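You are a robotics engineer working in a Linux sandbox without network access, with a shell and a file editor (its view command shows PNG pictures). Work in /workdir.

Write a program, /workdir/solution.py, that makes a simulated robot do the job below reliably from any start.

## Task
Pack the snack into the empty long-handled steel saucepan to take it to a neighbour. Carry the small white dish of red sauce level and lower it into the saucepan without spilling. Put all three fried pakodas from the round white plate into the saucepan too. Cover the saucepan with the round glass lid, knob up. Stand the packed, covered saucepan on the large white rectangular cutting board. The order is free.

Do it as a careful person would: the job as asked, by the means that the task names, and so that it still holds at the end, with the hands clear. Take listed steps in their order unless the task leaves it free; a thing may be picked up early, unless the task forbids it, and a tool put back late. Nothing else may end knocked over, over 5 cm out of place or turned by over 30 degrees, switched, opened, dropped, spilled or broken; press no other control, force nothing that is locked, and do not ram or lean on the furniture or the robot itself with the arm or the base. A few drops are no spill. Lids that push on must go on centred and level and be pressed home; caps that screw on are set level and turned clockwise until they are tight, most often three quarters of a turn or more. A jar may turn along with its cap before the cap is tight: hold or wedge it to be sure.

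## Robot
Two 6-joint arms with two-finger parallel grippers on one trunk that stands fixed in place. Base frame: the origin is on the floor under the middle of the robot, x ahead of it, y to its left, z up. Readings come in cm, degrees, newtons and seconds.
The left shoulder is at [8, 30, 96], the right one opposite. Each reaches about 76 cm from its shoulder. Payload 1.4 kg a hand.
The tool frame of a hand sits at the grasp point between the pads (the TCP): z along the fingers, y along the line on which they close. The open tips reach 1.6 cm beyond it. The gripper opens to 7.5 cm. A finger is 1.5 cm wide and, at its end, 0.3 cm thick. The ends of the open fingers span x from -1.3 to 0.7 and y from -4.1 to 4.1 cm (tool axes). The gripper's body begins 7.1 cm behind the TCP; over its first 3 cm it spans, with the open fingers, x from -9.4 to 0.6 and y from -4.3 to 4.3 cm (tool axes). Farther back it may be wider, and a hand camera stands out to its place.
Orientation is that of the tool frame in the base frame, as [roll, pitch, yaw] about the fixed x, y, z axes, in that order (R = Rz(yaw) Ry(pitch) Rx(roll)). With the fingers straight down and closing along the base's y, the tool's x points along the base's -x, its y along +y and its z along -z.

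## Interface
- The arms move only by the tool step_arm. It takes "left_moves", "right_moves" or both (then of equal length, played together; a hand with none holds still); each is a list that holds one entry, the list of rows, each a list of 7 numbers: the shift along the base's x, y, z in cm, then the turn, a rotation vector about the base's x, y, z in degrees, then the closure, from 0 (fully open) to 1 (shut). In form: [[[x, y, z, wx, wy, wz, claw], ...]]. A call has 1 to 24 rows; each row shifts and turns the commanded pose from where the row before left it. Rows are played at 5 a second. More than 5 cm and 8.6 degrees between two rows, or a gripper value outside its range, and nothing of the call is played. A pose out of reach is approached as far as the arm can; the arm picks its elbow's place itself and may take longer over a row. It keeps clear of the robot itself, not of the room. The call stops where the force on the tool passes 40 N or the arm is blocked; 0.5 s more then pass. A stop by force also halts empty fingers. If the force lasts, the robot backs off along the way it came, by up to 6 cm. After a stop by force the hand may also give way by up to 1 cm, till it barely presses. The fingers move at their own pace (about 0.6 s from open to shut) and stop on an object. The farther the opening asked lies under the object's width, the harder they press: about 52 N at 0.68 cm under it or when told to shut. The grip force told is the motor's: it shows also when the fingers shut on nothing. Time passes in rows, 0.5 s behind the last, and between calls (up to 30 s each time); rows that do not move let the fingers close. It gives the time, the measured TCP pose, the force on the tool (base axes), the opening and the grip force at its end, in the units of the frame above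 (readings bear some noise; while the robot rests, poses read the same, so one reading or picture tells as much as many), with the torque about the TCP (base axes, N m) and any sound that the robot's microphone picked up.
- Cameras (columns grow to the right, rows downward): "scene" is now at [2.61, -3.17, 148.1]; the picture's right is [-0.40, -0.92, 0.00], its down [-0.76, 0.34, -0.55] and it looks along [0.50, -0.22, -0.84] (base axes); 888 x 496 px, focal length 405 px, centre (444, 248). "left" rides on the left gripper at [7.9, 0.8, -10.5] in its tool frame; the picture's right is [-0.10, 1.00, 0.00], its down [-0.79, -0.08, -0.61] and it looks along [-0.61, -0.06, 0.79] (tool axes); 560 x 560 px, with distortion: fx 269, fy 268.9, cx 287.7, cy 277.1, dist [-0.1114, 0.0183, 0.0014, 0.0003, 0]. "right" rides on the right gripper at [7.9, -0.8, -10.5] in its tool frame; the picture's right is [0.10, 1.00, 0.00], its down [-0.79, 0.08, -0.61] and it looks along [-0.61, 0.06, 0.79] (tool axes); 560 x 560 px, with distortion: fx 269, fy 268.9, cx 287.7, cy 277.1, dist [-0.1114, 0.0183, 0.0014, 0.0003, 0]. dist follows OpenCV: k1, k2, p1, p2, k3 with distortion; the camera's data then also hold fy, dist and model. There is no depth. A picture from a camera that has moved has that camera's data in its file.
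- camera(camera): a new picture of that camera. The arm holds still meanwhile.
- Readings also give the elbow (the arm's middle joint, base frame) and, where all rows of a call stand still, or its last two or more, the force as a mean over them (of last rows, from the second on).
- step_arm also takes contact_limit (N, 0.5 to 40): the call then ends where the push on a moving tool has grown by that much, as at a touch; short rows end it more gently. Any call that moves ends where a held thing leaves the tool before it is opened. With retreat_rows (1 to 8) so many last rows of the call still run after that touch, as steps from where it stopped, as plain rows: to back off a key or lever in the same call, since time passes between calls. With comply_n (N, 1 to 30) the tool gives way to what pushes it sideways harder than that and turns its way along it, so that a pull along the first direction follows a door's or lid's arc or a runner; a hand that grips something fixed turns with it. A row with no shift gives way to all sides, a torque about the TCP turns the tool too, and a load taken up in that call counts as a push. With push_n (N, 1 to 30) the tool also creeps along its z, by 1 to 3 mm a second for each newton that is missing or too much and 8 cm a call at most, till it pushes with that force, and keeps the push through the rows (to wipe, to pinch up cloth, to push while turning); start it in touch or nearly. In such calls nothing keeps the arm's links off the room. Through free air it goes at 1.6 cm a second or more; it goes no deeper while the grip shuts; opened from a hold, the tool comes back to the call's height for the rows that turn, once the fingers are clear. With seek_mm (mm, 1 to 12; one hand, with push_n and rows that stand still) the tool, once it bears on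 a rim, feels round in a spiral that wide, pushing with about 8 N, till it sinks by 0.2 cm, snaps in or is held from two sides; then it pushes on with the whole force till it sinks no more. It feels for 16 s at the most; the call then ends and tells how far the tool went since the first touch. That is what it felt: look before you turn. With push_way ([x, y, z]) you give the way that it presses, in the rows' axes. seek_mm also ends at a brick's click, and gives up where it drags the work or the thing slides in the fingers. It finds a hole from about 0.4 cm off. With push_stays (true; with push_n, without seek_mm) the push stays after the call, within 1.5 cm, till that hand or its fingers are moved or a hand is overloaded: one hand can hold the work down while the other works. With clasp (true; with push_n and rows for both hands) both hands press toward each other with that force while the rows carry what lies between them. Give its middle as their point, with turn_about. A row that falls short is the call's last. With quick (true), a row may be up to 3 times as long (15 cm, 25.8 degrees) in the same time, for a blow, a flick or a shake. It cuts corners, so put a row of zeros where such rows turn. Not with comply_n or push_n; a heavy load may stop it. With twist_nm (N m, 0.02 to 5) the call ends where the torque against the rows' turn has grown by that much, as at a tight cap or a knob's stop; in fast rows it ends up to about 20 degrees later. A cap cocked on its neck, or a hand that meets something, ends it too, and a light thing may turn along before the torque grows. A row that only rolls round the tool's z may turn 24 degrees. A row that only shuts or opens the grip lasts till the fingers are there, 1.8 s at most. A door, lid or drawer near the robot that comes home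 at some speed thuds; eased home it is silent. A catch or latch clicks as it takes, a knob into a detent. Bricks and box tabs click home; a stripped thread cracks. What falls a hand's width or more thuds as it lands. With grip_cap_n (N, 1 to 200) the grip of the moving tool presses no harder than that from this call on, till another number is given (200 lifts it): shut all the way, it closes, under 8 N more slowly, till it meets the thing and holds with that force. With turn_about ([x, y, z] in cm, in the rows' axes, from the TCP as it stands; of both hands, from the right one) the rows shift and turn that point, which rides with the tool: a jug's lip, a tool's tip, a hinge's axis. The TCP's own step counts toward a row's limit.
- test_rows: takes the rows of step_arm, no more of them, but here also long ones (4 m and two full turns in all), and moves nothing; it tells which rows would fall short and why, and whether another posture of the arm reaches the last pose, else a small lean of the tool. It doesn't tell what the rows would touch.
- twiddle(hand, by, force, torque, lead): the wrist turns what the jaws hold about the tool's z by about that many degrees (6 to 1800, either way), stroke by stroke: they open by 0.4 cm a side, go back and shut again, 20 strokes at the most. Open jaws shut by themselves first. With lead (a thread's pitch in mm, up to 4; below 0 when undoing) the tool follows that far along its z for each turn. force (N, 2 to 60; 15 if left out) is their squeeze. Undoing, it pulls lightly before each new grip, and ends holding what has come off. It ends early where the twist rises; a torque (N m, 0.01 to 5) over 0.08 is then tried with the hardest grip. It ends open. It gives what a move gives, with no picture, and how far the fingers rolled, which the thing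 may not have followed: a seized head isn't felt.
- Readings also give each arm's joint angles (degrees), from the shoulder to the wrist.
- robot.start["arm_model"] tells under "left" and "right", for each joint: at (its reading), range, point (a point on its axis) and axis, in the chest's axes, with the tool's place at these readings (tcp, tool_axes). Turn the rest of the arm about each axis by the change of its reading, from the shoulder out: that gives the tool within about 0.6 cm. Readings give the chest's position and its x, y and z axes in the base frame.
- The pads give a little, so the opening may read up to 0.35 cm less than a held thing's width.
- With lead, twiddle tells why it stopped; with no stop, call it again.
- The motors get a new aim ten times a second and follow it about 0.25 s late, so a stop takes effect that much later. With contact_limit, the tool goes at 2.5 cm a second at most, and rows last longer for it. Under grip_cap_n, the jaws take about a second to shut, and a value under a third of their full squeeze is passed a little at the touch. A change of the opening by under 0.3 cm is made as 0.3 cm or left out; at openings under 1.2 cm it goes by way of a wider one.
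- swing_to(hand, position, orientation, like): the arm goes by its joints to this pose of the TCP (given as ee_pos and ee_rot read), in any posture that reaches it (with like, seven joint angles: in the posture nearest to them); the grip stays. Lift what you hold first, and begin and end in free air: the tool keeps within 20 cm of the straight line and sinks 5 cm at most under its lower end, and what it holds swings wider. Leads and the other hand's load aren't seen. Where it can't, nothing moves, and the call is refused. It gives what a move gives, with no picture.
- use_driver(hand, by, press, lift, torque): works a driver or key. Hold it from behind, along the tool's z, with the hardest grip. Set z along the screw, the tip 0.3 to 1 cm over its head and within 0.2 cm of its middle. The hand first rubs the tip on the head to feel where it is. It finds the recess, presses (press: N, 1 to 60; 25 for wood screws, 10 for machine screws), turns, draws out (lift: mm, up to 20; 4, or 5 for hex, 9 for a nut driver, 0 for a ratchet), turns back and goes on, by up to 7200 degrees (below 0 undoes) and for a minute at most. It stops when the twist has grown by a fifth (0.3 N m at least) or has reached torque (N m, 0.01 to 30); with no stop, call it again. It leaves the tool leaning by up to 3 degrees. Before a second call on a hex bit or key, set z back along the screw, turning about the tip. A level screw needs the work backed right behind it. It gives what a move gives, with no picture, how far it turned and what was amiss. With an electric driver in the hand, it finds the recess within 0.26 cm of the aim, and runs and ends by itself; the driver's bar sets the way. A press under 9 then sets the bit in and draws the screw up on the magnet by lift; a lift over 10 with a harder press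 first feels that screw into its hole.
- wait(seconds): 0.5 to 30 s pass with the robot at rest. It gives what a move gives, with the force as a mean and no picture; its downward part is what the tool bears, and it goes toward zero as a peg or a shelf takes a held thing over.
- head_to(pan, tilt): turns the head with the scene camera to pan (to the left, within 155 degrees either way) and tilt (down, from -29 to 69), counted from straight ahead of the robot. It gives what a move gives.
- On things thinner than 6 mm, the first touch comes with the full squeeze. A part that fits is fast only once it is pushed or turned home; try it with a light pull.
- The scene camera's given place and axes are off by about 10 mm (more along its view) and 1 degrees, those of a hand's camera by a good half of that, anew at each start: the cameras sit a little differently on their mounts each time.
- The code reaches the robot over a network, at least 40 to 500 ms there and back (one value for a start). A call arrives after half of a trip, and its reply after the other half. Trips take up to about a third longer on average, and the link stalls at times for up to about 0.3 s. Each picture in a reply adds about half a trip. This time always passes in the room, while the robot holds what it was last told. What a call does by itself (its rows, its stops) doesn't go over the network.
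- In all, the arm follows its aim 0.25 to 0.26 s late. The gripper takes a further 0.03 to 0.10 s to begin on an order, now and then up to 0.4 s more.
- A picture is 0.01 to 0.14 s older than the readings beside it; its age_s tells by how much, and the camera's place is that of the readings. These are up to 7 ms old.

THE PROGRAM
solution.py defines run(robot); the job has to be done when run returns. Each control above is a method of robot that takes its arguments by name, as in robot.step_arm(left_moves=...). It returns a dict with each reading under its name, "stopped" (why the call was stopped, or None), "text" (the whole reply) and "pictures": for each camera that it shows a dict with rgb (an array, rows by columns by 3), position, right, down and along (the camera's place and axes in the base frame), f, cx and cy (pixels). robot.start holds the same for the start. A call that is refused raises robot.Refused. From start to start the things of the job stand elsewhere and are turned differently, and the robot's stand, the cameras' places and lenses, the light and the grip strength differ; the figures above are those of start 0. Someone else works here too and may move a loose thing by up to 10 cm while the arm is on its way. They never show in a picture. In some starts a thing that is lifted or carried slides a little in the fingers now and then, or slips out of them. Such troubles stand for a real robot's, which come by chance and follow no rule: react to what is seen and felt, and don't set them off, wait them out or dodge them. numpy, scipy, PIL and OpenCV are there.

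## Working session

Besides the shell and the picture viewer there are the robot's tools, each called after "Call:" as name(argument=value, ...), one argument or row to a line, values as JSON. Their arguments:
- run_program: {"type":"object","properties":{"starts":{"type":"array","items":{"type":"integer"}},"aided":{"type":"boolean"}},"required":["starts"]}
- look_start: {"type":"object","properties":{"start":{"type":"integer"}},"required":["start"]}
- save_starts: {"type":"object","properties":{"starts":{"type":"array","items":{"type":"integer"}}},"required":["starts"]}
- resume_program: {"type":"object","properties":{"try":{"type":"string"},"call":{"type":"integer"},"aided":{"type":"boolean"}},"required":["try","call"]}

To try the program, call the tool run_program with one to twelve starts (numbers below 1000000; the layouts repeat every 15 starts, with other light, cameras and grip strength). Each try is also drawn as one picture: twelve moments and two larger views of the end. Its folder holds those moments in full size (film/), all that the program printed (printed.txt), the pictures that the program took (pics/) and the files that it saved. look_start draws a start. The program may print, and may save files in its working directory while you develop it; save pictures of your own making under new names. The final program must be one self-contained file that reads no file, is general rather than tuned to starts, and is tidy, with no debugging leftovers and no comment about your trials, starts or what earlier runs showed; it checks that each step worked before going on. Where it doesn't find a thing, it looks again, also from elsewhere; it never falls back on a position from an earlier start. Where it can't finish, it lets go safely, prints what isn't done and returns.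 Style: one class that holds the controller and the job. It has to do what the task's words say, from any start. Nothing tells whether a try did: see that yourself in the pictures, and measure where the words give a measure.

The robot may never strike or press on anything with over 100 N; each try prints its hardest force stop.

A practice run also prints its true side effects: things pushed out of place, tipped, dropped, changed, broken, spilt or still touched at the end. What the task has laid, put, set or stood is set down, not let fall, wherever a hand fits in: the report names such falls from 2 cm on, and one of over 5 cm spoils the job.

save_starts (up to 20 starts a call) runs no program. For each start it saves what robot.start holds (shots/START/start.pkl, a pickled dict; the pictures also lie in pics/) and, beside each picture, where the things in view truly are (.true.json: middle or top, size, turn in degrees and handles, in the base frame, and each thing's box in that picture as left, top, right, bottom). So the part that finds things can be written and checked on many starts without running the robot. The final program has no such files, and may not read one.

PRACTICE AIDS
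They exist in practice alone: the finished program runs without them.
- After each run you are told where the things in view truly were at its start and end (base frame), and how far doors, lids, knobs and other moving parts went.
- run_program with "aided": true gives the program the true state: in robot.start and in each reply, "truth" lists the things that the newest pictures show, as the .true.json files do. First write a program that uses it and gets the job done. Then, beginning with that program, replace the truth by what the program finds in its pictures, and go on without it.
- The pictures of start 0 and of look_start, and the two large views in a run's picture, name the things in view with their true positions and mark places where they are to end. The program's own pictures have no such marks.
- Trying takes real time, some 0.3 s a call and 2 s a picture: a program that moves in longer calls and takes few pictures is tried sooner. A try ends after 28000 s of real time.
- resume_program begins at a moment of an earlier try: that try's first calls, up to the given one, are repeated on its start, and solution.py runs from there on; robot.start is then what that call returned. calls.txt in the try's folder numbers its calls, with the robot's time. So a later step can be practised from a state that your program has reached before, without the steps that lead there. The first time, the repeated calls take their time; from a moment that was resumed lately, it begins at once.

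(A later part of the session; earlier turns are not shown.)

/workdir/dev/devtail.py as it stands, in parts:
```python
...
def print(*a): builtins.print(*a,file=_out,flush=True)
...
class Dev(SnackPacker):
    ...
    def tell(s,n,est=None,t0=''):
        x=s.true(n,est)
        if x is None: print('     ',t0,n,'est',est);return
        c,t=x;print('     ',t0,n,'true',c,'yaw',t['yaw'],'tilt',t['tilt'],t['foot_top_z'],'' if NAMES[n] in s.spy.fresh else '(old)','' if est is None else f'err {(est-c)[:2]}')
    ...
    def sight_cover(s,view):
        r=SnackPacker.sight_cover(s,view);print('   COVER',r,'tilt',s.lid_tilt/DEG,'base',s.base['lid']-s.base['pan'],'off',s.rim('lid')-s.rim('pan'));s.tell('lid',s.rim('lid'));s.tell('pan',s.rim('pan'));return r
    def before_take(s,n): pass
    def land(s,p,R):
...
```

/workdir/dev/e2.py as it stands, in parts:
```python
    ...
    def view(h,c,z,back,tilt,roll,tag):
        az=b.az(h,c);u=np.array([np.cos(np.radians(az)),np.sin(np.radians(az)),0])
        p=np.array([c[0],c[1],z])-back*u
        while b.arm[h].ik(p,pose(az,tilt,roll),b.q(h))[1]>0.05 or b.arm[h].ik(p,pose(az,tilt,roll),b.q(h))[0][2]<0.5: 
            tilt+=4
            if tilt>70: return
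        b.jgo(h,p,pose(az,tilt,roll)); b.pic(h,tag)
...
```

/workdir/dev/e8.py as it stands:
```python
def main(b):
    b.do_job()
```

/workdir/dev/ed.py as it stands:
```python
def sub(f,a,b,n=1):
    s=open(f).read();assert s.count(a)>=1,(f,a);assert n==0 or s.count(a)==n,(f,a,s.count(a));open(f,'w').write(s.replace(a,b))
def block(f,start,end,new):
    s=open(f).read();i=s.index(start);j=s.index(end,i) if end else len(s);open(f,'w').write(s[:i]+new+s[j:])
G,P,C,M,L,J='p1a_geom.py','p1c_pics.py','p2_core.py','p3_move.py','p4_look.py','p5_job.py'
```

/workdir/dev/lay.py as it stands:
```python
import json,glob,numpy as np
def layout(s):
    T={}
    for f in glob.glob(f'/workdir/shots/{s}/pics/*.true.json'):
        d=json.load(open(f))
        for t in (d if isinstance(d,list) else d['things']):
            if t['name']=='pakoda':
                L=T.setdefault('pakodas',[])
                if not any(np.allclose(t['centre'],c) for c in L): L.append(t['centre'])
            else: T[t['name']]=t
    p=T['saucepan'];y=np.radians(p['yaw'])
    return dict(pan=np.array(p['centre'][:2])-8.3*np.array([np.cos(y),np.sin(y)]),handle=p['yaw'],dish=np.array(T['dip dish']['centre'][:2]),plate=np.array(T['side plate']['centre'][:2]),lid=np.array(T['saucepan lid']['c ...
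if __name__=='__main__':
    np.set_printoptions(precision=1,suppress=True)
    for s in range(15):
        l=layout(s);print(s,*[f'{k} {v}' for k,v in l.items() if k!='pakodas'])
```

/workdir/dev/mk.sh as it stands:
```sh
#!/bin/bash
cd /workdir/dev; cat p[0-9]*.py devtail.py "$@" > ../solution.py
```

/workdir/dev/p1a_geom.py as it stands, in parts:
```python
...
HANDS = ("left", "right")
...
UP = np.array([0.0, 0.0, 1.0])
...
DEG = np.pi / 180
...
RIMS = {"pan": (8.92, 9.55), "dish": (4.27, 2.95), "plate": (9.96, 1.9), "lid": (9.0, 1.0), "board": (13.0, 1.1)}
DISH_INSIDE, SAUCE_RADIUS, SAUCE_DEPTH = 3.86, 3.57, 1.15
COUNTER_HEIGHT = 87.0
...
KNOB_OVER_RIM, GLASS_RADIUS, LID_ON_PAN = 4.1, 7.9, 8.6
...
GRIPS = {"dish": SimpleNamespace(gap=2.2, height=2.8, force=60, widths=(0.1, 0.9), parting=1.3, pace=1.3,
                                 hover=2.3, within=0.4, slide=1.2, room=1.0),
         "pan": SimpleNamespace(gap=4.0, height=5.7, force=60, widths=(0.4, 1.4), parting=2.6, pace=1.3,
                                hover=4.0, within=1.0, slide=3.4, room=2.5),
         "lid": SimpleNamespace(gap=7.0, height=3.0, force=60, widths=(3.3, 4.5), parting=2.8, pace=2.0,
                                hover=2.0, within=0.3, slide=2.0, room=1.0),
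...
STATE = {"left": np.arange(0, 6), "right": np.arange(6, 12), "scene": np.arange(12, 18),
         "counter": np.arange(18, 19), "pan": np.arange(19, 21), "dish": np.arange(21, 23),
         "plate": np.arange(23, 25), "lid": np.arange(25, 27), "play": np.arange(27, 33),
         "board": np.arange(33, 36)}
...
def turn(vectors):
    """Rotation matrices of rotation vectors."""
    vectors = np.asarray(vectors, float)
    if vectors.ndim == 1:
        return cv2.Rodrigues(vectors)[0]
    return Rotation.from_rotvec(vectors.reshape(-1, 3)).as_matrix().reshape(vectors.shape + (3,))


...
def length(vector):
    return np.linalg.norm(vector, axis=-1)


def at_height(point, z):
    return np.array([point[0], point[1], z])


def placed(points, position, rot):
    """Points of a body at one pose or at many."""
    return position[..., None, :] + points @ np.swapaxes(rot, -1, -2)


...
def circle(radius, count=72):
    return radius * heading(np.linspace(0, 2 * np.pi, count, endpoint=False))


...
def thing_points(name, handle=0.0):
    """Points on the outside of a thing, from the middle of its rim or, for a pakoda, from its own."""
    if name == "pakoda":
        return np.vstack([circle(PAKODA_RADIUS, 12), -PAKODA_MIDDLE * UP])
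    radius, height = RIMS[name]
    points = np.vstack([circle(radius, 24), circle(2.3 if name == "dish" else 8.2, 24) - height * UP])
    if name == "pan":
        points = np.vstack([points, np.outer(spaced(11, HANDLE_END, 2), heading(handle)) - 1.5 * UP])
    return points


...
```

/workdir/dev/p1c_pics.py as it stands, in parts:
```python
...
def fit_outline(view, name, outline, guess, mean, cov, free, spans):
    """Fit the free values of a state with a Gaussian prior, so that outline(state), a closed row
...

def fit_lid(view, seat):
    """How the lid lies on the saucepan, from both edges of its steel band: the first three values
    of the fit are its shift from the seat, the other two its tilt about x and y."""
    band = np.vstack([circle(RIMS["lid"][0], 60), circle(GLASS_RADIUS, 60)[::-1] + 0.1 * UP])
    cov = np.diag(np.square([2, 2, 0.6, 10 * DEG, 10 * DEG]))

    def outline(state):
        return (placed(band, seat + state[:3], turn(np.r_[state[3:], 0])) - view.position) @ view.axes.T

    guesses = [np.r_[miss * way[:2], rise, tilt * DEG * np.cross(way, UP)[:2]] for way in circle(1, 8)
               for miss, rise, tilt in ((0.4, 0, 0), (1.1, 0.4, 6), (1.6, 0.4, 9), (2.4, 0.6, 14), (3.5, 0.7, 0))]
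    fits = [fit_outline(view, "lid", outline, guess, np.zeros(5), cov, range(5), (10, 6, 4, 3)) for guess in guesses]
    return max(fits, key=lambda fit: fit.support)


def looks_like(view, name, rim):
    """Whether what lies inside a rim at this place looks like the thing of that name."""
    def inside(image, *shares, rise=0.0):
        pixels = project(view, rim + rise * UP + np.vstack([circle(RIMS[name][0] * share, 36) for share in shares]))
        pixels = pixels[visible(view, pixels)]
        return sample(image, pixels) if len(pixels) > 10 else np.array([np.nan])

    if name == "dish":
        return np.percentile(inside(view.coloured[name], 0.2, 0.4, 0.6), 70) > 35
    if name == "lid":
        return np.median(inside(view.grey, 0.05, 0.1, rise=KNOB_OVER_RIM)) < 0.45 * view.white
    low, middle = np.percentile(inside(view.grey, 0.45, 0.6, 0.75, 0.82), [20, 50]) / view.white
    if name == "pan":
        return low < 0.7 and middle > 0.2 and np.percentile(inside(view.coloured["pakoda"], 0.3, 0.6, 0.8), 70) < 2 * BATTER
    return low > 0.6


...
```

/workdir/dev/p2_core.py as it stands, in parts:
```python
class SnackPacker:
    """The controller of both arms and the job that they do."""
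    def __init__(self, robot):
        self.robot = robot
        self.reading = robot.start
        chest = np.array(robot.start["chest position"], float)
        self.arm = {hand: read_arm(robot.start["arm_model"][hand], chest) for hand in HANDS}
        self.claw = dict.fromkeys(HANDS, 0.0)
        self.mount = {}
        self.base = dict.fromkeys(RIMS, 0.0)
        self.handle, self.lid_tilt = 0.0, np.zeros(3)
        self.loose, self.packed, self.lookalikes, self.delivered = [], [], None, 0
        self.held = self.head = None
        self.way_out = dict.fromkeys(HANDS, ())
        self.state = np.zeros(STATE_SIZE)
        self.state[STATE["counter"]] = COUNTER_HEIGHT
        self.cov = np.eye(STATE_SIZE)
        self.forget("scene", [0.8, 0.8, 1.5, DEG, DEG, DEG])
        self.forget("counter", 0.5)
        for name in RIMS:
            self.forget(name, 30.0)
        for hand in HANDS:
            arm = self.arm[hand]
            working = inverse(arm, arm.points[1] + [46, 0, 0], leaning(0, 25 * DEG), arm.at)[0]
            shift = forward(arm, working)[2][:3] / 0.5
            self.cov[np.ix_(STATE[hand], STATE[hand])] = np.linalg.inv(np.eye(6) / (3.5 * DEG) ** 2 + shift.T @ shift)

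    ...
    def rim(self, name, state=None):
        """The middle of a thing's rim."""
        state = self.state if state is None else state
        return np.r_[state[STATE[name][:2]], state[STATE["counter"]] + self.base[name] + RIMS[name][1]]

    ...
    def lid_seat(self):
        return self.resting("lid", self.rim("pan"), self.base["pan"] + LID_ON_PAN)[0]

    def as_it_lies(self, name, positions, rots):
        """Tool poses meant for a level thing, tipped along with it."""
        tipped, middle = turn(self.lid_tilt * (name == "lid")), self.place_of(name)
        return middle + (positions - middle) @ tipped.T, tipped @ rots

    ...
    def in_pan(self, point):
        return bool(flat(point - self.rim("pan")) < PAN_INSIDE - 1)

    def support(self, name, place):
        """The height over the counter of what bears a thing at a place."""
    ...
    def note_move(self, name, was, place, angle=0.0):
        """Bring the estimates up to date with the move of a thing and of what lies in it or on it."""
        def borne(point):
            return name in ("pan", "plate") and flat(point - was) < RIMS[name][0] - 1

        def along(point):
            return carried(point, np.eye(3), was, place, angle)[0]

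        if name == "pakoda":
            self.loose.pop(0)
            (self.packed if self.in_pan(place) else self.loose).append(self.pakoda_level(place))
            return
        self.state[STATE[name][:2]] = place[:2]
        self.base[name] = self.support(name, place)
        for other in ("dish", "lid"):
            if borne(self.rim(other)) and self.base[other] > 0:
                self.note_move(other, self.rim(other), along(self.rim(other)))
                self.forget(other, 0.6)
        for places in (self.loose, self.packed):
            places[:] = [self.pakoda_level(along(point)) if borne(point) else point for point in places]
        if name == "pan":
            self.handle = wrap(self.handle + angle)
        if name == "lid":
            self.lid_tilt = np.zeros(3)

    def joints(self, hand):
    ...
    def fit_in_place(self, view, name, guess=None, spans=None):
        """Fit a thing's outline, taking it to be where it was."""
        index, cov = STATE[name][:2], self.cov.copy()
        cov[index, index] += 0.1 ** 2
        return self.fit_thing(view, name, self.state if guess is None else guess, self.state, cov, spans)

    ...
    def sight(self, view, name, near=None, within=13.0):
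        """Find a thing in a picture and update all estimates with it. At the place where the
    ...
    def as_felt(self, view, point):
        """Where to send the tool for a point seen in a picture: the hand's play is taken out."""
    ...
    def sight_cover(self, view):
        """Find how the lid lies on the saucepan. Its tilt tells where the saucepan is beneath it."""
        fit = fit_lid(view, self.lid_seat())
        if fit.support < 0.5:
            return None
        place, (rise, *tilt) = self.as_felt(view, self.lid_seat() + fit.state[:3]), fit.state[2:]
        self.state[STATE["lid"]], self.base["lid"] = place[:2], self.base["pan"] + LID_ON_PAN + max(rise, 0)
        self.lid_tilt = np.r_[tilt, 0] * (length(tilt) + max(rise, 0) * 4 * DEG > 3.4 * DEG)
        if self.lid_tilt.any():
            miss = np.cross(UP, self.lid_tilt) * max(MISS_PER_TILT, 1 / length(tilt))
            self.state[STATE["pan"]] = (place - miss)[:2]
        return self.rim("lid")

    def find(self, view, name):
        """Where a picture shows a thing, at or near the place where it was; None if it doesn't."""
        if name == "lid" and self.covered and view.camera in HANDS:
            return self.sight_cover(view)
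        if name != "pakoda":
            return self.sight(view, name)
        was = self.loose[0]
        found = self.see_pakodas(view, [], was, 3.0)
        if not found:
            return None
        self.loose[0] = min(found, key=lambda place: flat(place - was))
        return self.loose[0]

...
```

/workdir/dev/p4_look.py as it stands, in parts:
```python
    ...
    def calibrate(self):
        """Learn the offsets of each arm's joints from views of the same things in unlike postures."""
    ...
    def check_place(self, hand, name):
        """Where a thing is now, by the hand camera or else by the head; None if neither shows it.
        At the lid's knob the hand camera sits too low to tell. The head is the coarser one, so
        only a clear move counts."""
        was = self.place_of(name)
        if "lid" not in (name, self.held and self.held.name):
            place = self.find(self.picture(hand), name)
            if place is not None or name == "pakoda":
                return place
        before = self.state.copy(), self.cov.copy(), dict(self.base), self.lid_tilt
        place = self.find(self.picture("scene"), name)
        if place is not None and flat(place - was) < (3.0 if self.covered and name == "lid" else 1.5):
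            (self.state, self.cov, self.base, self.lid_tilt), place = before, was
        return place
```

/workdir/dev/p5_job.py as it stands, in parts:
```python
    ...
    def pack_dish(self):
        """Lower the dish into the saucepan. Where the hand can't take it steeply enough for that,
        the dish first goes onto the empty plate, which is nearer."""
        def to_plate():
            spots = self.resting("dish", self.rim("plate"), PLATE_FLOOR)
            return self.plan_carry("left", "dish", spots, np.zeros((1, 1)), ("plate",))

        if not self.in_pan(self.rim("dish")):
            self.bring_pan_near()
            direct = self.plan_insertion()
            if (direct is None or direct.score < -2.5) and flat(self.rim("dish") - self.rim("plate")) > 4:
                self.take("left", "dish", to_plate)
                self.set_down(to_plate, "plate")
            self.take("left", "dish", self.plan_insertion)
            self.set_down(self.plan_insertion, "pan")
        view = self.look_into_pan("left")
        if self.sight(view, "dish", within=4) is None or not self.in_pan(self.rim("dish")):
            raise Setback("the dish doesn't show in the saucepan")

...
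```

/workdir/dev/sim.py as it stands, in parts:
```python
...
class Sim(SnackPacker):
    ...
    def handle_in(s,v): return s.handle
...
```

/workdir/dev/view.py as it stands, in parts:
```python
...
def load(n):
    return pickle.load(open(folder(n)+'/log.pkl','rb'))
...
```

View /workdir/pics/v.png

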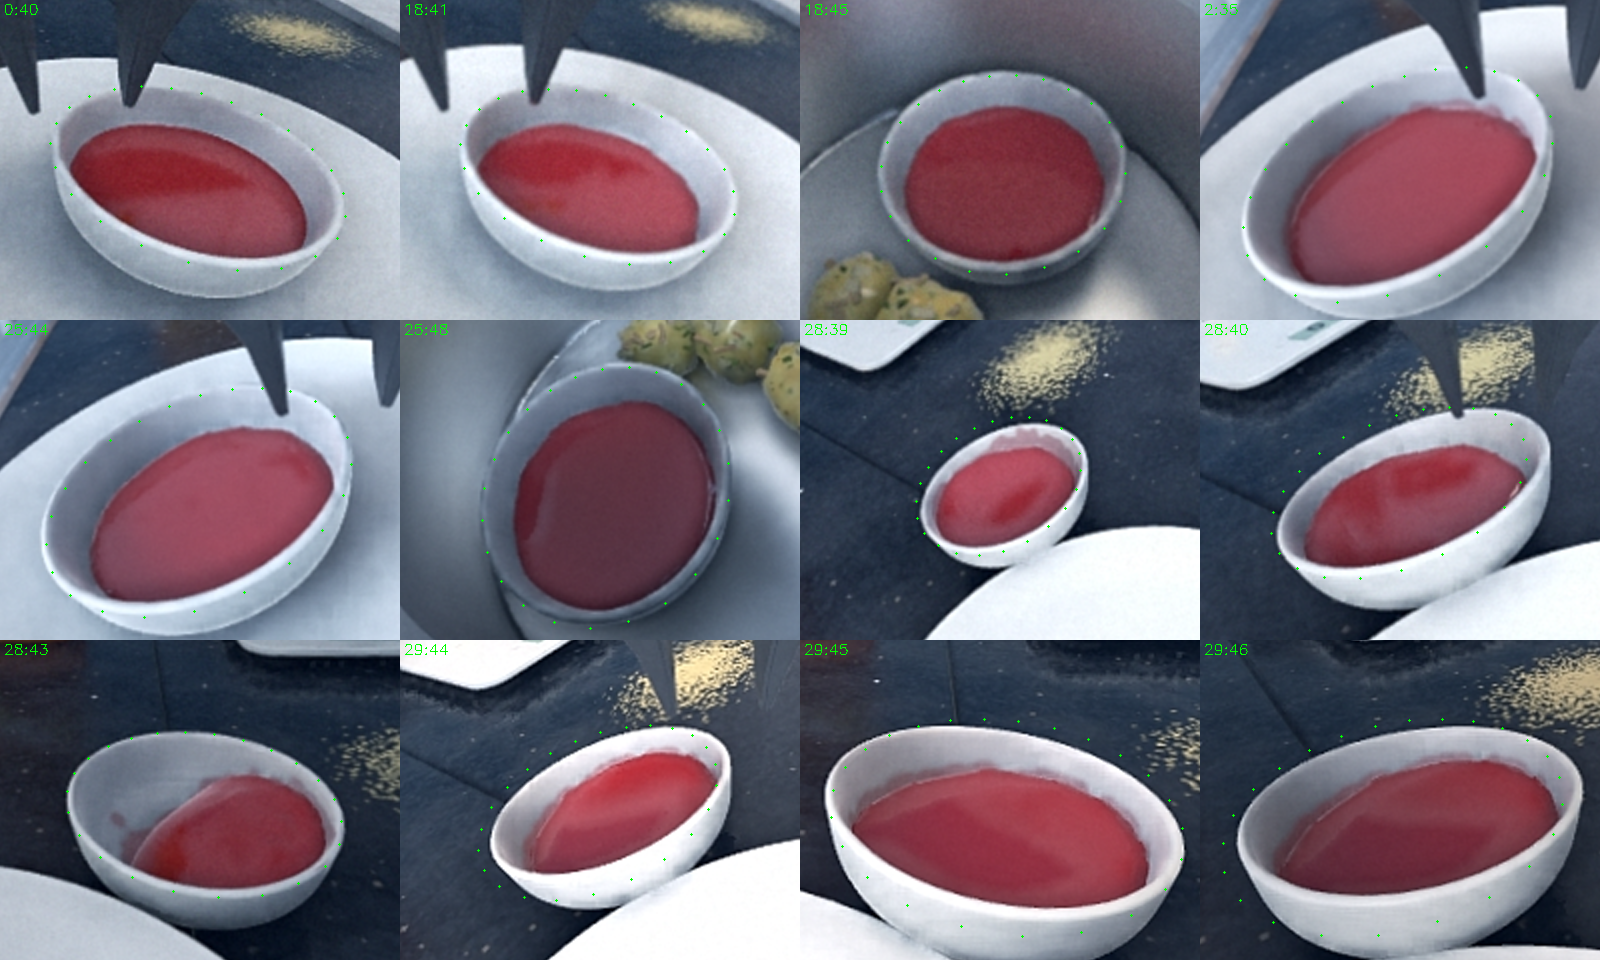

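```bash
cd /workdir/dev; cat > t_ring4.py <<'EOF'
from off import *
import copy
S=pickle.load(open('ring.pkl','rb'))
def fit_dish(view, seat,ro=4.25,ri=3.86,spans=(10,6,4,3)):
    band = np.vstack([circle(ro, 60), circle(ri, 60)[::-1]])
    cov = np.diag(np.square([2, 2, 0.6, 10 * DEG, 10 * DEG]))
    def outline(state):
        return (placed(band, seat + state[:3], turn(np.r_[state[3:], 0])) - view.position) @ view.axes.T
    guesses = [np.r_[miss * way[:2], rise, tilt * DEG * np.cross(way, UP)[:2]] for way in circle(1, 8)
               for miss, rise, tilt in ((0.4, 0, 0), (0.4,0.3,7),(1.1, 0.4, 6), (1.6, 0.4, 9))]
    fits = [fit_outline(view, "rim", outline, guess, np.zeros(5), cov, range(5), spans) for guess in guesses]
    return max(fits, key=lambda fit: fit.support)
if __name__=='__main__':
  for n,i,tag,d,v,t in S:
    if not t: continue
    b=SnackPacker.__new__(SnackPacker);vars(b).update({k:(x if k in('mount','arm') else copy.deepcopy(x)) for k,x in d.items()})
    if b.in_pan(b.rim('dish')): b.sight(v,'pan')
    r=b.sight(v,'dish');f0=b.fit_in_place(v,'dish',spans=(3,3))
    f=fit_dish(v,b.rim('dish'));T=np.array(t[0]['centre'])
    print(n[1:3],n[9:],i,tag[:7],'PAN' if b.in_pan(b.rim('dish')) else '','NONE' if r is None else '',f'{f0.support:.2f} | {f.support:.2f}',f.state[:3],(f.state[3:]/DEG).round(1),t[0]['tilt'],(b.as_felt(v,b.rim('dish')+f.state[:3])-T)[:2])
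EOF
time python3 t_ring4.py 2>&1 | sed 's/  */ /g' | cut -c1-140
```

```text
14 0 34 look_at 1.00 | 0.82 [-0.21 0.23 0.23] [0.4 0.8] 0 [-1.1 0.41]
14 0 35 check_p 1.00 | 0.82 [-0.05 0.12 0.04] [0.1 0.5] 0 [-1.07 -0. ]
14 0 39 look_at 0.96 | 0.73 [ 0.03 -0.03 -0.13] [ 1. -2.1] 0 [-1.12 -0.13]
14 0 40 check_p 1.00 | 0.61 [-0.33 0.31 0.3 ] [1.3 1.3] 0 [-1.46 0.51]
14 0 44 look_in PAN 0.93 | 0.70 [-0.24 0.1 0.54] [0.5 1. ] 0 [-0.93 0.03]
14 16 42 look_at 1.00 | 0.82 [-0.16 0.26 0.2 ] [0.3 0.7] 0 [ 0.76 -0.45]
14 16 43 check_p 1.00 | 0.79 [-0.13 0.11 0.04] [0.2 0.2] 0 [ 0.63 -0.82]
14 16 47 look_at 1.00 | 0.70 [-0.02 -0.05 -0.06] [ 1.9 -1.7] 0 [ 1.01 -0.82]
14 16 48 check_p 1.00 | 0.65 [-0.1 0.2 0.15] [0.6 0.6] 0 [ 0.88 -0.28]
14 16 52 look_in PAN 0.94 | 0.62 [-0.07 0.06 0.33] [ 0.9 -0.1] 0 [ 0.71 -0.86]
14 18 35 look_at 1.00 | 0.85 [-0.28 0.17 0.22] [0.3 0.3] 0 [-0.51 -0.47]
14 18 36 check_p 1.00 | 0.80 [-0.05 0.11 0.04] [-0.2 -0.1] 0 [-0.22 -0.3 ]
14 18 40 look_at 1.00 | 0.71 [-0.11 0.04 0.18] [ 0.2 -1.5] 0 [-0.23 -0.52]
14 18 41 check_p 1.00 | 0.62 [-0.38 0.38 0.51] [ 0.6 -0.6] 0 [-0.34 -0.07]
14 18 45 look_in PAN 1.00 | 0.74 [-0.14 0.26 0.56] [ 1.1 -1.2] 0 [-0.39 -0.27]
14 19 38 look_at 1.00 | 0.83 [-0.18 0.24 0.2 ] [0.4 0.9] 0 [ 0.07 -0.1 ]
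14 19 39 check_p 1.00 | 0.82 [-0.05 0.11 0.05] [0.1 0.3] 0 [ 0.01 -0.45]
14 19 43 look_at 0.88 | 0.71 [-0.1 0.05 0.19] [ 0.5 -1.5] 0 [ 0.24 -0.43]
14 19 44 check_p 0.90 | 0.64 [-0.38 0.51 0.53] [1.1 0.3] 0 [0.07 0.15]
14 19 48 look_in PAN 0.79 | 0.71 [-0.01 0.08 0.34] [ 0. -0.4] 0 [ 0.15 -0.42]
14 2 29 look_at 1.00 | 0.82 [-0.21 0.13 0.15] [0.1 0.6] 0 [-0.06 0.03]
14 2 30 check_p 1.00 | 0.84 [-0.03 0.09 0.02] [-0.1 -0. ] 0 [ 0.2 -0.09]
14 2 34 look_at 0.99 | 0.71 [-0.05 -0.01 0.13] [ 1.5 -2.8] 0 [ 0.08 -0.19]
14 2 35 check_p 0.76 | 0.55 [-0.21 0.08 0.28] [ 1. -1.] 0 [-0.05 -0.09]
14 2 39 look_in PAN 0.89 | 0.69 [-0.15 -0.02 0.32] [ 1.6 -2.6] 0 [ 0.15 -0.1 ]
14 21 34 look_at 1.00 | 0.82 [-0.24 0.25 0.26] [-0.1 0.1] 0 [0.48 0.99]
14 21 35 check_p 1.00 | 0.71 [-0.17 0.2 0.15] [ 0.1 -0. ] 0 [0.35 0.77]
14 21 39 look_in PAN 0.97 | 0.71 [-0.06 0.16 0.41] [ 0.3 -0.3] 0 [0.66 0.52]
14 22 38 look_at 1.00 | 0.93 [-0.29 0.17 0.23] [0.3 0.4] 0 [-1. 0.31]
14 22 39 check_p 1.00 | 0.83 [-0.07 0.07 0.02] [-0.1 0.1] 0 [-0.89 0.14]
14 22 43 look_at 1.00 | 0.75 [-0.01 0.01 -0.06] [ 0.3 -0.4] 0 [-0.89 0.14]
14 22 44 check_p 1.00 | 0.59 [-0.17 0.1 0.13] [1. 0.1] 0 [-1.14 0.28]
14 22 48 look_in PAN 0.47 | 0.64 [-0.02 -0.19 0.52] [ 1.7 -0.1] 0 [-0.92 0.17]
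14 24 34 look_at 1.00 | 0.80 [-0.2 0.22 0.21] [0.4 0.8] 0 [-0.34 -0.12]
14 24 35 check_p 1.00 | 0.91 [-0.07 0.09 0.02] [0.2 0.2] 0 [-0.29 -0.54]
14 24 39 look_at 0.93 | 0.72 [-0.04 -0. 0.22] [ 0.5 -0.5] 0 [-0.11 -0.41]
14 24 40 check_p 0.88 | 0.53 [-0.22 0.14 0.34] [ 0.7 -1.4] 0 [-0.18 -0.2 ]
14 24 44 look_in PAN 0.94 | 0.70 [-0.02 -0. 0.24] [-0.8 -0.5] 0 [-0.21 -0.43]
14 25 38 look_at 1.00 | 0.82 [-0.23 0.27 0.25] [0.3 0.9] 0 [1.3 0.54]
14 25 39 check_p 1.00 | 0.82 [-0.05 0.13 0.04] [0. 0.4] 0 [1.52 0.16]
14 25 43 look_at 0.99 | 0.72 [-0.21 0.08 0.43] [ 0.7 -1.3] 0 [1.22 0.12]
14 25 44 check_p 1.00 | 0.55 [-0.17 -0.02 0.31] [ 3.2 -1.3] 0 [1.29 0.14]
14 25 48 look_in PAN 0.85 | 0.60 [-0.28 -0.01 0.61] [ 3.3 -2.2] 0 [1.39 0.38]
14 26 39 look_at 1.00 | 0.86 [-0.1 0.11 0.1 ] [0.3 0.3] 0 [-0.3 -0.55]
14 26 40 check_p 1.00 | 0.72 [-0.09 0.13 0.09] [0.4 0.5] 0 [-0.35 -0.53]
14 26 44 look_in PAN 1.00 | 0.88 [-0.24 0.03 0.57] [1.2 0.9] 0 [-0.28 -0.3 ]
14 28 34 look_at 1.00 | 0.91 [-0.28 0.17 0.2 ] [-0.1 0.8] 0 [-0.49 0.7 ]
14 28 35 check_p 1.00 | 0.79 [-0.19 0.06 0.04] [-0.1 0.1] 0 [-0.45 0.28]
14 28 39 look_at 0.58 | 0.80 [-0.73 0.19 0.34] [3.6 5.6] 7 [-0.53 0.2 ]
14 28 40 check_p 0.62 | 0.75 [-1.31 0.39 0.65] [3. 5.2] 7 [-0.34 0.16]
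14 28 42 look_at NONE 0.42 | 0.80 [-0.49 0.03 0.1 ] [-0.5 0.5] 0 [-0.71 0.41]
14 28 43 look_at NONE 0.38 | 0.78 [-0.45 0.13 0.32] [-0.7 0.6] 0 [-0.66 0.52]
14 28 44 look_at NONE 0.33 | 0.79 [-0.32 -0.16 0.16] [-0.7 -0.1] 0 [-0.54 0.23]
14 28 46 look_at NONE 0.35 | 0.75 [-0.41 0.01 0.06] [-0.6 0.4] 0 [-0.63 0.4 ]
14 28 47 look_at NONE 0.35 | 0.80 [-0.45 0.15 0.35] [-0.7 0.8] 0 [-0.67 0.54]
14 28 48 look_at NONE 0.32 | 0.84 [-0.32 -0.14 0.16] [-0.9 0.1] 0 [-0.54 0.25]
14 29 39 look_at 1.00 | 0.79 [-0.18 0.08 0.13] [-0. 0.8] 0 [-0.9 0.48]
14 29 40 check_p 1.00 | 0.89 [-0.11 0.05 0. ] [-0.1 0.4] 0 [-0.83 0.4 ]
14 29 44 look_at NONE 0.10 | 0.68 [-0.59 -0.2 0.32] [3.8 5.8] 7 [-0.78 0.13]
14 29 45 look_at NONE 0.38 | 0.82 [-0.53 0.23 0.43] [4. 6.1] 7 [-0.71 0.55]
14 29 46 look_at NONE 0.31 | 0.82 [-0.63 -0.15 0.47] [3.9 6.5] 7 [-0.82 0.17]
14 29 48 look_at NONE 0.10 | 0.71 [-0.73 -0.2 0.29] [3.8 5.9] 7 [-0.77 0.1 ]
real	0m53.694s
user	0m52.118s
sys	0m0.971s
```

```bash
cd /workdir/dev; cat > e.py <<'EOF'
from ed import *
block(P,'def fit_lid','def looks_like','''def fit_band(view, name, middle):
    """How the lid or the dish lies near a place, from both edges of its rim: the first three values
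    of the fit are its shift, the other two its tilt about x and y."""
    inner, edges = (circle(GLASS_RADIUS, 60) + 0.1 * UP, "lid") if name == "lid" else (circle(DISH_INSIDE, 60), "plate")
    band = np.vstack([circle(RIMS[name][0], 60), inner[::-1]])
    cov = np.diag(np.square([2, 2, 0.6, 10 * DEG, 10 * DEG]))

    def outline(state):
        return (placed(band, middle + state[:3], turn(np.r_[state[3:], 0])) - view.position) @ view.axes.T

    poses = (0.4, 0, 0), (0.4, 0.3, 7), (1.1, 0.4, 6), (1.6, 0.4, 9), (2.4, 0.6, 14), (3.5, 0.7, 0)
    guesses = [np.r_[miss * way[:2], rise, tilt * DEG * np.cross(way, UP)[:2]]
               for way in circle(1, 8) for miss, rise, tilt in poses]
    fits = [fit_outline(view, edges, outline, guess, np.zeros(5), cov, range(5), (10, 6, 4, 3)) for guess in guesses]
    return max(fits, key=lambda fit: fit.support)


''')
sub(C,'fit_lid(view, self.lid_seat())','fit_band(view, "lid", self.lid_seat())')
sub(C,'''        self.handle, self.lid_tilt = 0.0, np.zeros(3)
''','''        self.tilt = dict.fromkeys(GRIPS, np.zeros(3))
        self.handle = 0.0
''')
sub(C,'turn(self.lid_tilt * (name == "lid"))','turn(self.tilt[name])')
sub(C,'''        if name == "lid":
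            self.lid_tilt = np.zeros(3)
''','')
sub(C,'''        self.base[name] = self.support(name, place)
        for other''','''        self.base[name], self.tilt[name] = self.support(name, place), np.zeros(3)
        for other''')
sub(C,'self.lid_tilt','self.tilt["lid"]',0)
sub(J,'self.lid_tilt','self.tilt["lid"]',0)
sub(L,'dict(self.base), self.lid_tilt','dict(self.base), dict(self.tilt)')
sub(L,'self.base, self.lid_tilt)','self.base, self.tilt)')
sub('devtail.py','s.lid_tilt','s.tilt["lid"]',0)
sub(C,'''    def find(self, view, name):''','''    def sight_dish(self, view):
        """Find the dish by its sauce or, where that lies askew, by its rim, which also shows how it leans."""
        fit = fit_band(view, "dish", self.rim("dish")) if self.fit_in_place(view, "dish").match < 0.8 else None
        if fit is None or fit.support < 0.6:
            return self.sight(view, "dish")
        place, tilt = self.as_felt(view, self.rim("dish") + fit.state[:3]), fit.state[3:]
        self.state[STATE["dish"]], self.tilt["dish"] = place[:2], np.r_[tilt, 0] * (length(tilt) > 4 * DEG)
        self.base["dish"] = self.support("dish", place) + DISH_FOOT * length(self.tilt["dish"])
        return at_height(place, self.rim("dish")[2])

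    def find(self, view, name):''')
sub(C,'''        if name != "pakoda":
            return self.sight(view, name)
''','''        if name == "dish" and view.camera in HANDS:
            return self.sight_dish(view)
        if name != "pakoda":
            return self.sight(view, name)
''')
sub(G,'DISH_INSIDE, SAUCE_RADIUS, SAUCE_DEPTH = 3.86, 3.57, 1.15','DISH_INSIDE, DISH_FOOT, SAUCE_RADIUS, SAUCE_DEPTH = 3.86, 2.3, 3.57, 1.15')
sub(G,'circle(2.3 if name == "dish"','circle(DISH_FOOT if name == "dish"')
sub(J,'self.sight(view, "dish", within=4) is None','self.find(view, "dish") is None')
sub('devtail.py','''    def before_take''','''    def sight_dish(s,view):
        r=SnackPacker.sight_dish(s,view)
        if s.tilt['dish'].any(): print('   LEAN',s.tilt['dish']/DEG);s.tell('dish',r)
        return r
    def before_take''')
EOF
python3 e.py; grep -n "lid_tilt" p*.py devtail.py sim.py; sed -n 1,60p sim.py
```

```text
# kinematic stand-in for the robot: checks the planning on all layouts
exec(open('off.py').read())
import lay,time,traceback
START=pickle.load(open('../shots/0/start.pkl','rb'));MOUNT=V.load(10)['mount'];PIC=V.load(10)['log'][0]['pic']
class Kin:
    def __init__(s):
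        s.start=START;s.r={k:v for k,v in START.items() if k!='pictures'};s.t=0;s.calls=0
    def step_arm(s,**kw):
        b=s.b;s.calls+=1
        for h in HANDS:
            if h+'_moves' not in kw: continue
            p,R=b.read_pose(h);q=b.joints(h);rows=np.array(kw[h+'_moves'][0])
            assert length(rows[:,:3]).max()<=5 and length(rows[:,3:6]).max()<=8.6
            for row in rows:
                p=p+row[:3];R=turn(row[3:6]*DEG)@R;q,miss=inverse(b.arm[h],p,R,q)
                if miss>.3: s.log.append(f'MISS{miss:.1f}')
                s.elbow=min(s.elbow,q[2]/DEG)
            p,R=forward(b.arm[h],q)[:2];J=np.zeros(7);J[JOINTS]=q/DEG;g=7.5*(1-rows[-1,6])
            s.r={**s.r,h+'_ee_pos':p,h+'_ee_rot':Rotation.from_matrix(R).as_euler('xyz',degrees=True),h+'_joint angles':J,h+'_finger_gap':g if g>0 else s.width,'stopped':None}
        s.t+=len(rows)*.2+.9
        return s.r
    def head_to(s,**k): return s.r
    class Refused(Exception): pass
class Sim(SnackPacker):
    def __init__(s,l,off=None):
        r=Kin();SnackPacker.__init__(s,r);r.b=s;r.log=[];r.elbow=180;s.mount=MOUNT
        for h in HANDS:
            v=read_picture(PIC);v.hidden=cv2.dilate(MOUNT[h].masks[max(MOUNT[h].masks)],np.ones((15,15)))>0;MOUNT[h].view=v
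            if off is not None: s.state[STATE[h]]=off
        for n in ('pan','dish','plate','lid','board'): s.state[STATE[n][:2]]=l[n];s.forget(n,.3)
        s.handle=l['handle']*DEG;s.loose=[s.pakoda_level(p) for p in l['pakodas']]
    def calibrate_mount(s,h): return True
    def prepare(s):
        s.move_both({h:(at_height(s.pose(h)[0],103),leaning(s.radial(h,s.pose(h)[0]),25*DEG)) for h in HANDS});s.move_both({h:s.park_pose(h) for h in HANDS})
    def survey(s): pass
    def see_loose(s,v): pass
    def handle_in(s,v): return s.handle
    def picture(s,c): return None
    def find(s,v,n): return s.place_of(n)
    def sight(s,v,n,**k): return s.place_of(n)
    def sight_all(s,v,n): return s.place_of(n)
    def see_pakodas(s,v,known,*a): return known
    def land(s,p,R): s.move(s.held.hand,p,R);return 0
    def recover(s): raise RuntimeError('setback')
    def travel(s,h,p,R):
        try: SnackPacker.travel(s,h,p,R)
        except Setback:
            a,A=s.pose(h);print('TRAVEL',a,np.array(posture(s.arm[h],a,A))/[1,DEG,DEG,DEG],p,np.array(posture(s.arm[h],p,R))/[1,DEG,DEG,DEG],s.spare(h,a,A),s.spare(h,p,R),length(turn_between(A,R))/DEG,traceback.extract_stack()[-2].name);raise
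    def look(s,h,pts,rots):
        SnackPacker.look(s,h,pts,rots);p,R=s.pose(h);m=s.mount[h];e=p+R@m.position;d=e-pts.mean(0)
        if VERB: s.robot.log.append(f'(see {s.in_view(m.view,e,m.axes@R.T,pts).mean():.2f} el{np.degrees(np.arctan2(d[2],flat(d))):.0f} d{length(d):.0f})')
    def take(s,h,n,planner):
        s.robot.width={'dish':.3,'pan':.7,'lid':3.9,'pakoda':3.3}[n];SnackPacker.take(s,h,n,planner)
        g=s.held.grasp;R=g.rots[0];p=g.positions[0]
        if n!='pakoda': s.robot.log.append(f'\n   {n} th{np.degrees(np.arccos(-R[2,2])):.0f} sw{wrap(bearing(R[:,2])-s.radial(h,p))/DEG:.0f} sp{s.spare(h,p,R):.1f}')
    def set_down(s,planner,target=None):
        h,n=s.held.hand,s.held.name;pl=planner()
        if pl is not None and n!='pakoda':
            P=np.array([k[0] for k in pl.keys])[None];R=np.array([k[1] for k in pl.keys])[None];P,R=between(P,R,5)
            room=clearance(placed(hand_points(s.gap(h)+GRIPS[n].parting,s.mount[h],.6),P,R),s.obstacles('floors','counter',*s.parts(n))).min()
```

```bash
cd /workdir/dev; cat > e.py <<'EOF'
from ed import *
sub(C,'''        fit = fit_band(view, "dish", self.rim("dish")) if self''','''        self.note_move("dish", self.rim("dish"), self.rim("dish"))
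        fit = fit_band(view, "dish", self.rim("dish")) if self''')
sub(C,'''self.base["dish"] = self.support("dish", place) + DISH_FOOT''','''self.base["dish"] += DISH_FOOT''')
sub('sim.py','    def handle_in(s,v): return s.handle\n','    def calibrate(s): pass\n')
EOF
python3 e.py; cat > t_ring5.py <<'EOF'
from off import *
import copy
S=pickle.load(open('ring.pkl','rb'))
for n,i,tag,d,v,t in S:
    if not t: continue
    b=SnackPacker.__new__(SnackPacker);vars(b).update({k:(x if k in('mount','arm') else copy.deepcopy(x)) for k,x in d.items()});b.tilt=dict.fromkeys(GRIPS,np.zeros(3))
    if b.in_pan(b.rim('dish')): b.sight(v,'pan')
    m=b.fit_in_place(v,'dish').match
    r=b.find(v,'dish');T=np.array(t[0]['centre'])
    if m<0.8 or r is None: print(n[1:3],n[9:],i,tag[:7],f'{m:.2f}',None if r is None else r-T,(b.tilt['dish']/DEG).round(1),t[0]['tilt'])
EOF
python3 t_ring5.py | sed 's/  */ /g'; time python3 sim.py "[0,13]" 2>&1 | tail -20 | cut -c1-200; ./mk.sh e8.py
```

```text
14 19 48 look_in 0.79 [ 0.19 -0.47 1.19] [-0. -0. 0.] 0
14 2 35 check_p 0.78 [ 0.16 -0.17 1.43] [0. 0. 0.] 0
14 22 48 look_in 0.49 [-0.91 0.14 1.29] [ 0. -0. 0.] 0
14 28 39 look_at 0.51 [-0.5 0.11 1.35] [3.2 5.9 0. ] 7
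14 28 40 check_p 0.49 [-0.28 0.11 1.33] [3.2 5.5 0. ] 7
14 28 42 look_at 0.42 [-0.74 0.44 1.37] [-0. 0. 0.] 0
14 28 43 look_at 0.38 [-0.44 0.44 1.37] [-0. -0. 0.] 0
14 28 44 look_at 0.33 [-0.45 0.18 1.37] [-0. -0. 0.] 0
14 28 46 look_at 0.35 [-0.6 0.38 1.37] [-0. 0. 0.] 0
14 28 47 look_at 0.33 [-0.64 0.55 1.37] [-0. 0. 0.] 0
14 28 48 look_at 0.32 [-0.43 0.18 1.37] [-0. -0. 0.] 0
14 29 44 look_at 0.39 [-0.7 0.07 1.69] [3.7 5.7 0. ] 7
14 29 45 look_at 0.43 [-0.68 0.56 1.71] [4. 6. 0.] 7
14 29 46 look_at 0.29 [-0.61 0.01 1.69] [3.8 5.6 0. ] 7
14 29 48 look_at 0.31 [-0.81 0.17 1.72] [3.9 6.3 0. ] 7
The job is done.
0 d52.7 hd172.0 T268 calls112 elbow43 cpu32 
   pan th50 sw17 sp10.6 -> [45.1  0. ] d47.7 room3.5 sp4.7 sc-0.3 
   dish th42 sw-5 sp2.3 -> [51.5 21.3] d44.3 room2.8 sp10.5 sc0.0 
   dish th28 sw25 sp8.3 -> r3.1@75 room0.4 sp2.6 sc-0.9 
   pan th50 sw-26 sp9.1 -> [ 69.  -29.6] d61.0 room3.5 sp1.5 sc-0.4 
   lid th61 sw0 sp0.6 -> r0.0@-0 room3.5 sp1.2 sc0.0
The job is done.
13 d51.2 hd176.0 T265 calls111 elbow42 cpu31 
   pan th50 sw16 sp10.7 -> [45.1  0. ] d47.7 room3.5 sp3.9 sc-0.2 
   dish th45 sw17 sp1.6 -> [51.5 26.3] d43.6 room2.7 sp7.7 sc0.0 
   dish th25 sw28 sp7.4 -> r3.1@85 room0.4 sp0.5 sc-0.9 
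   pan th50 sw-16 sp10.8 -> [ 69.  -27.6] d61.0 room3.5 sp1.4 sc-0.5 
   lid th61 sw-30 sp1.5 -> r0.0@-2 room3.5 sp1.5 sc-0.0
real	1m4.992s
user	1m4.192s
sys	0m3.743s
```

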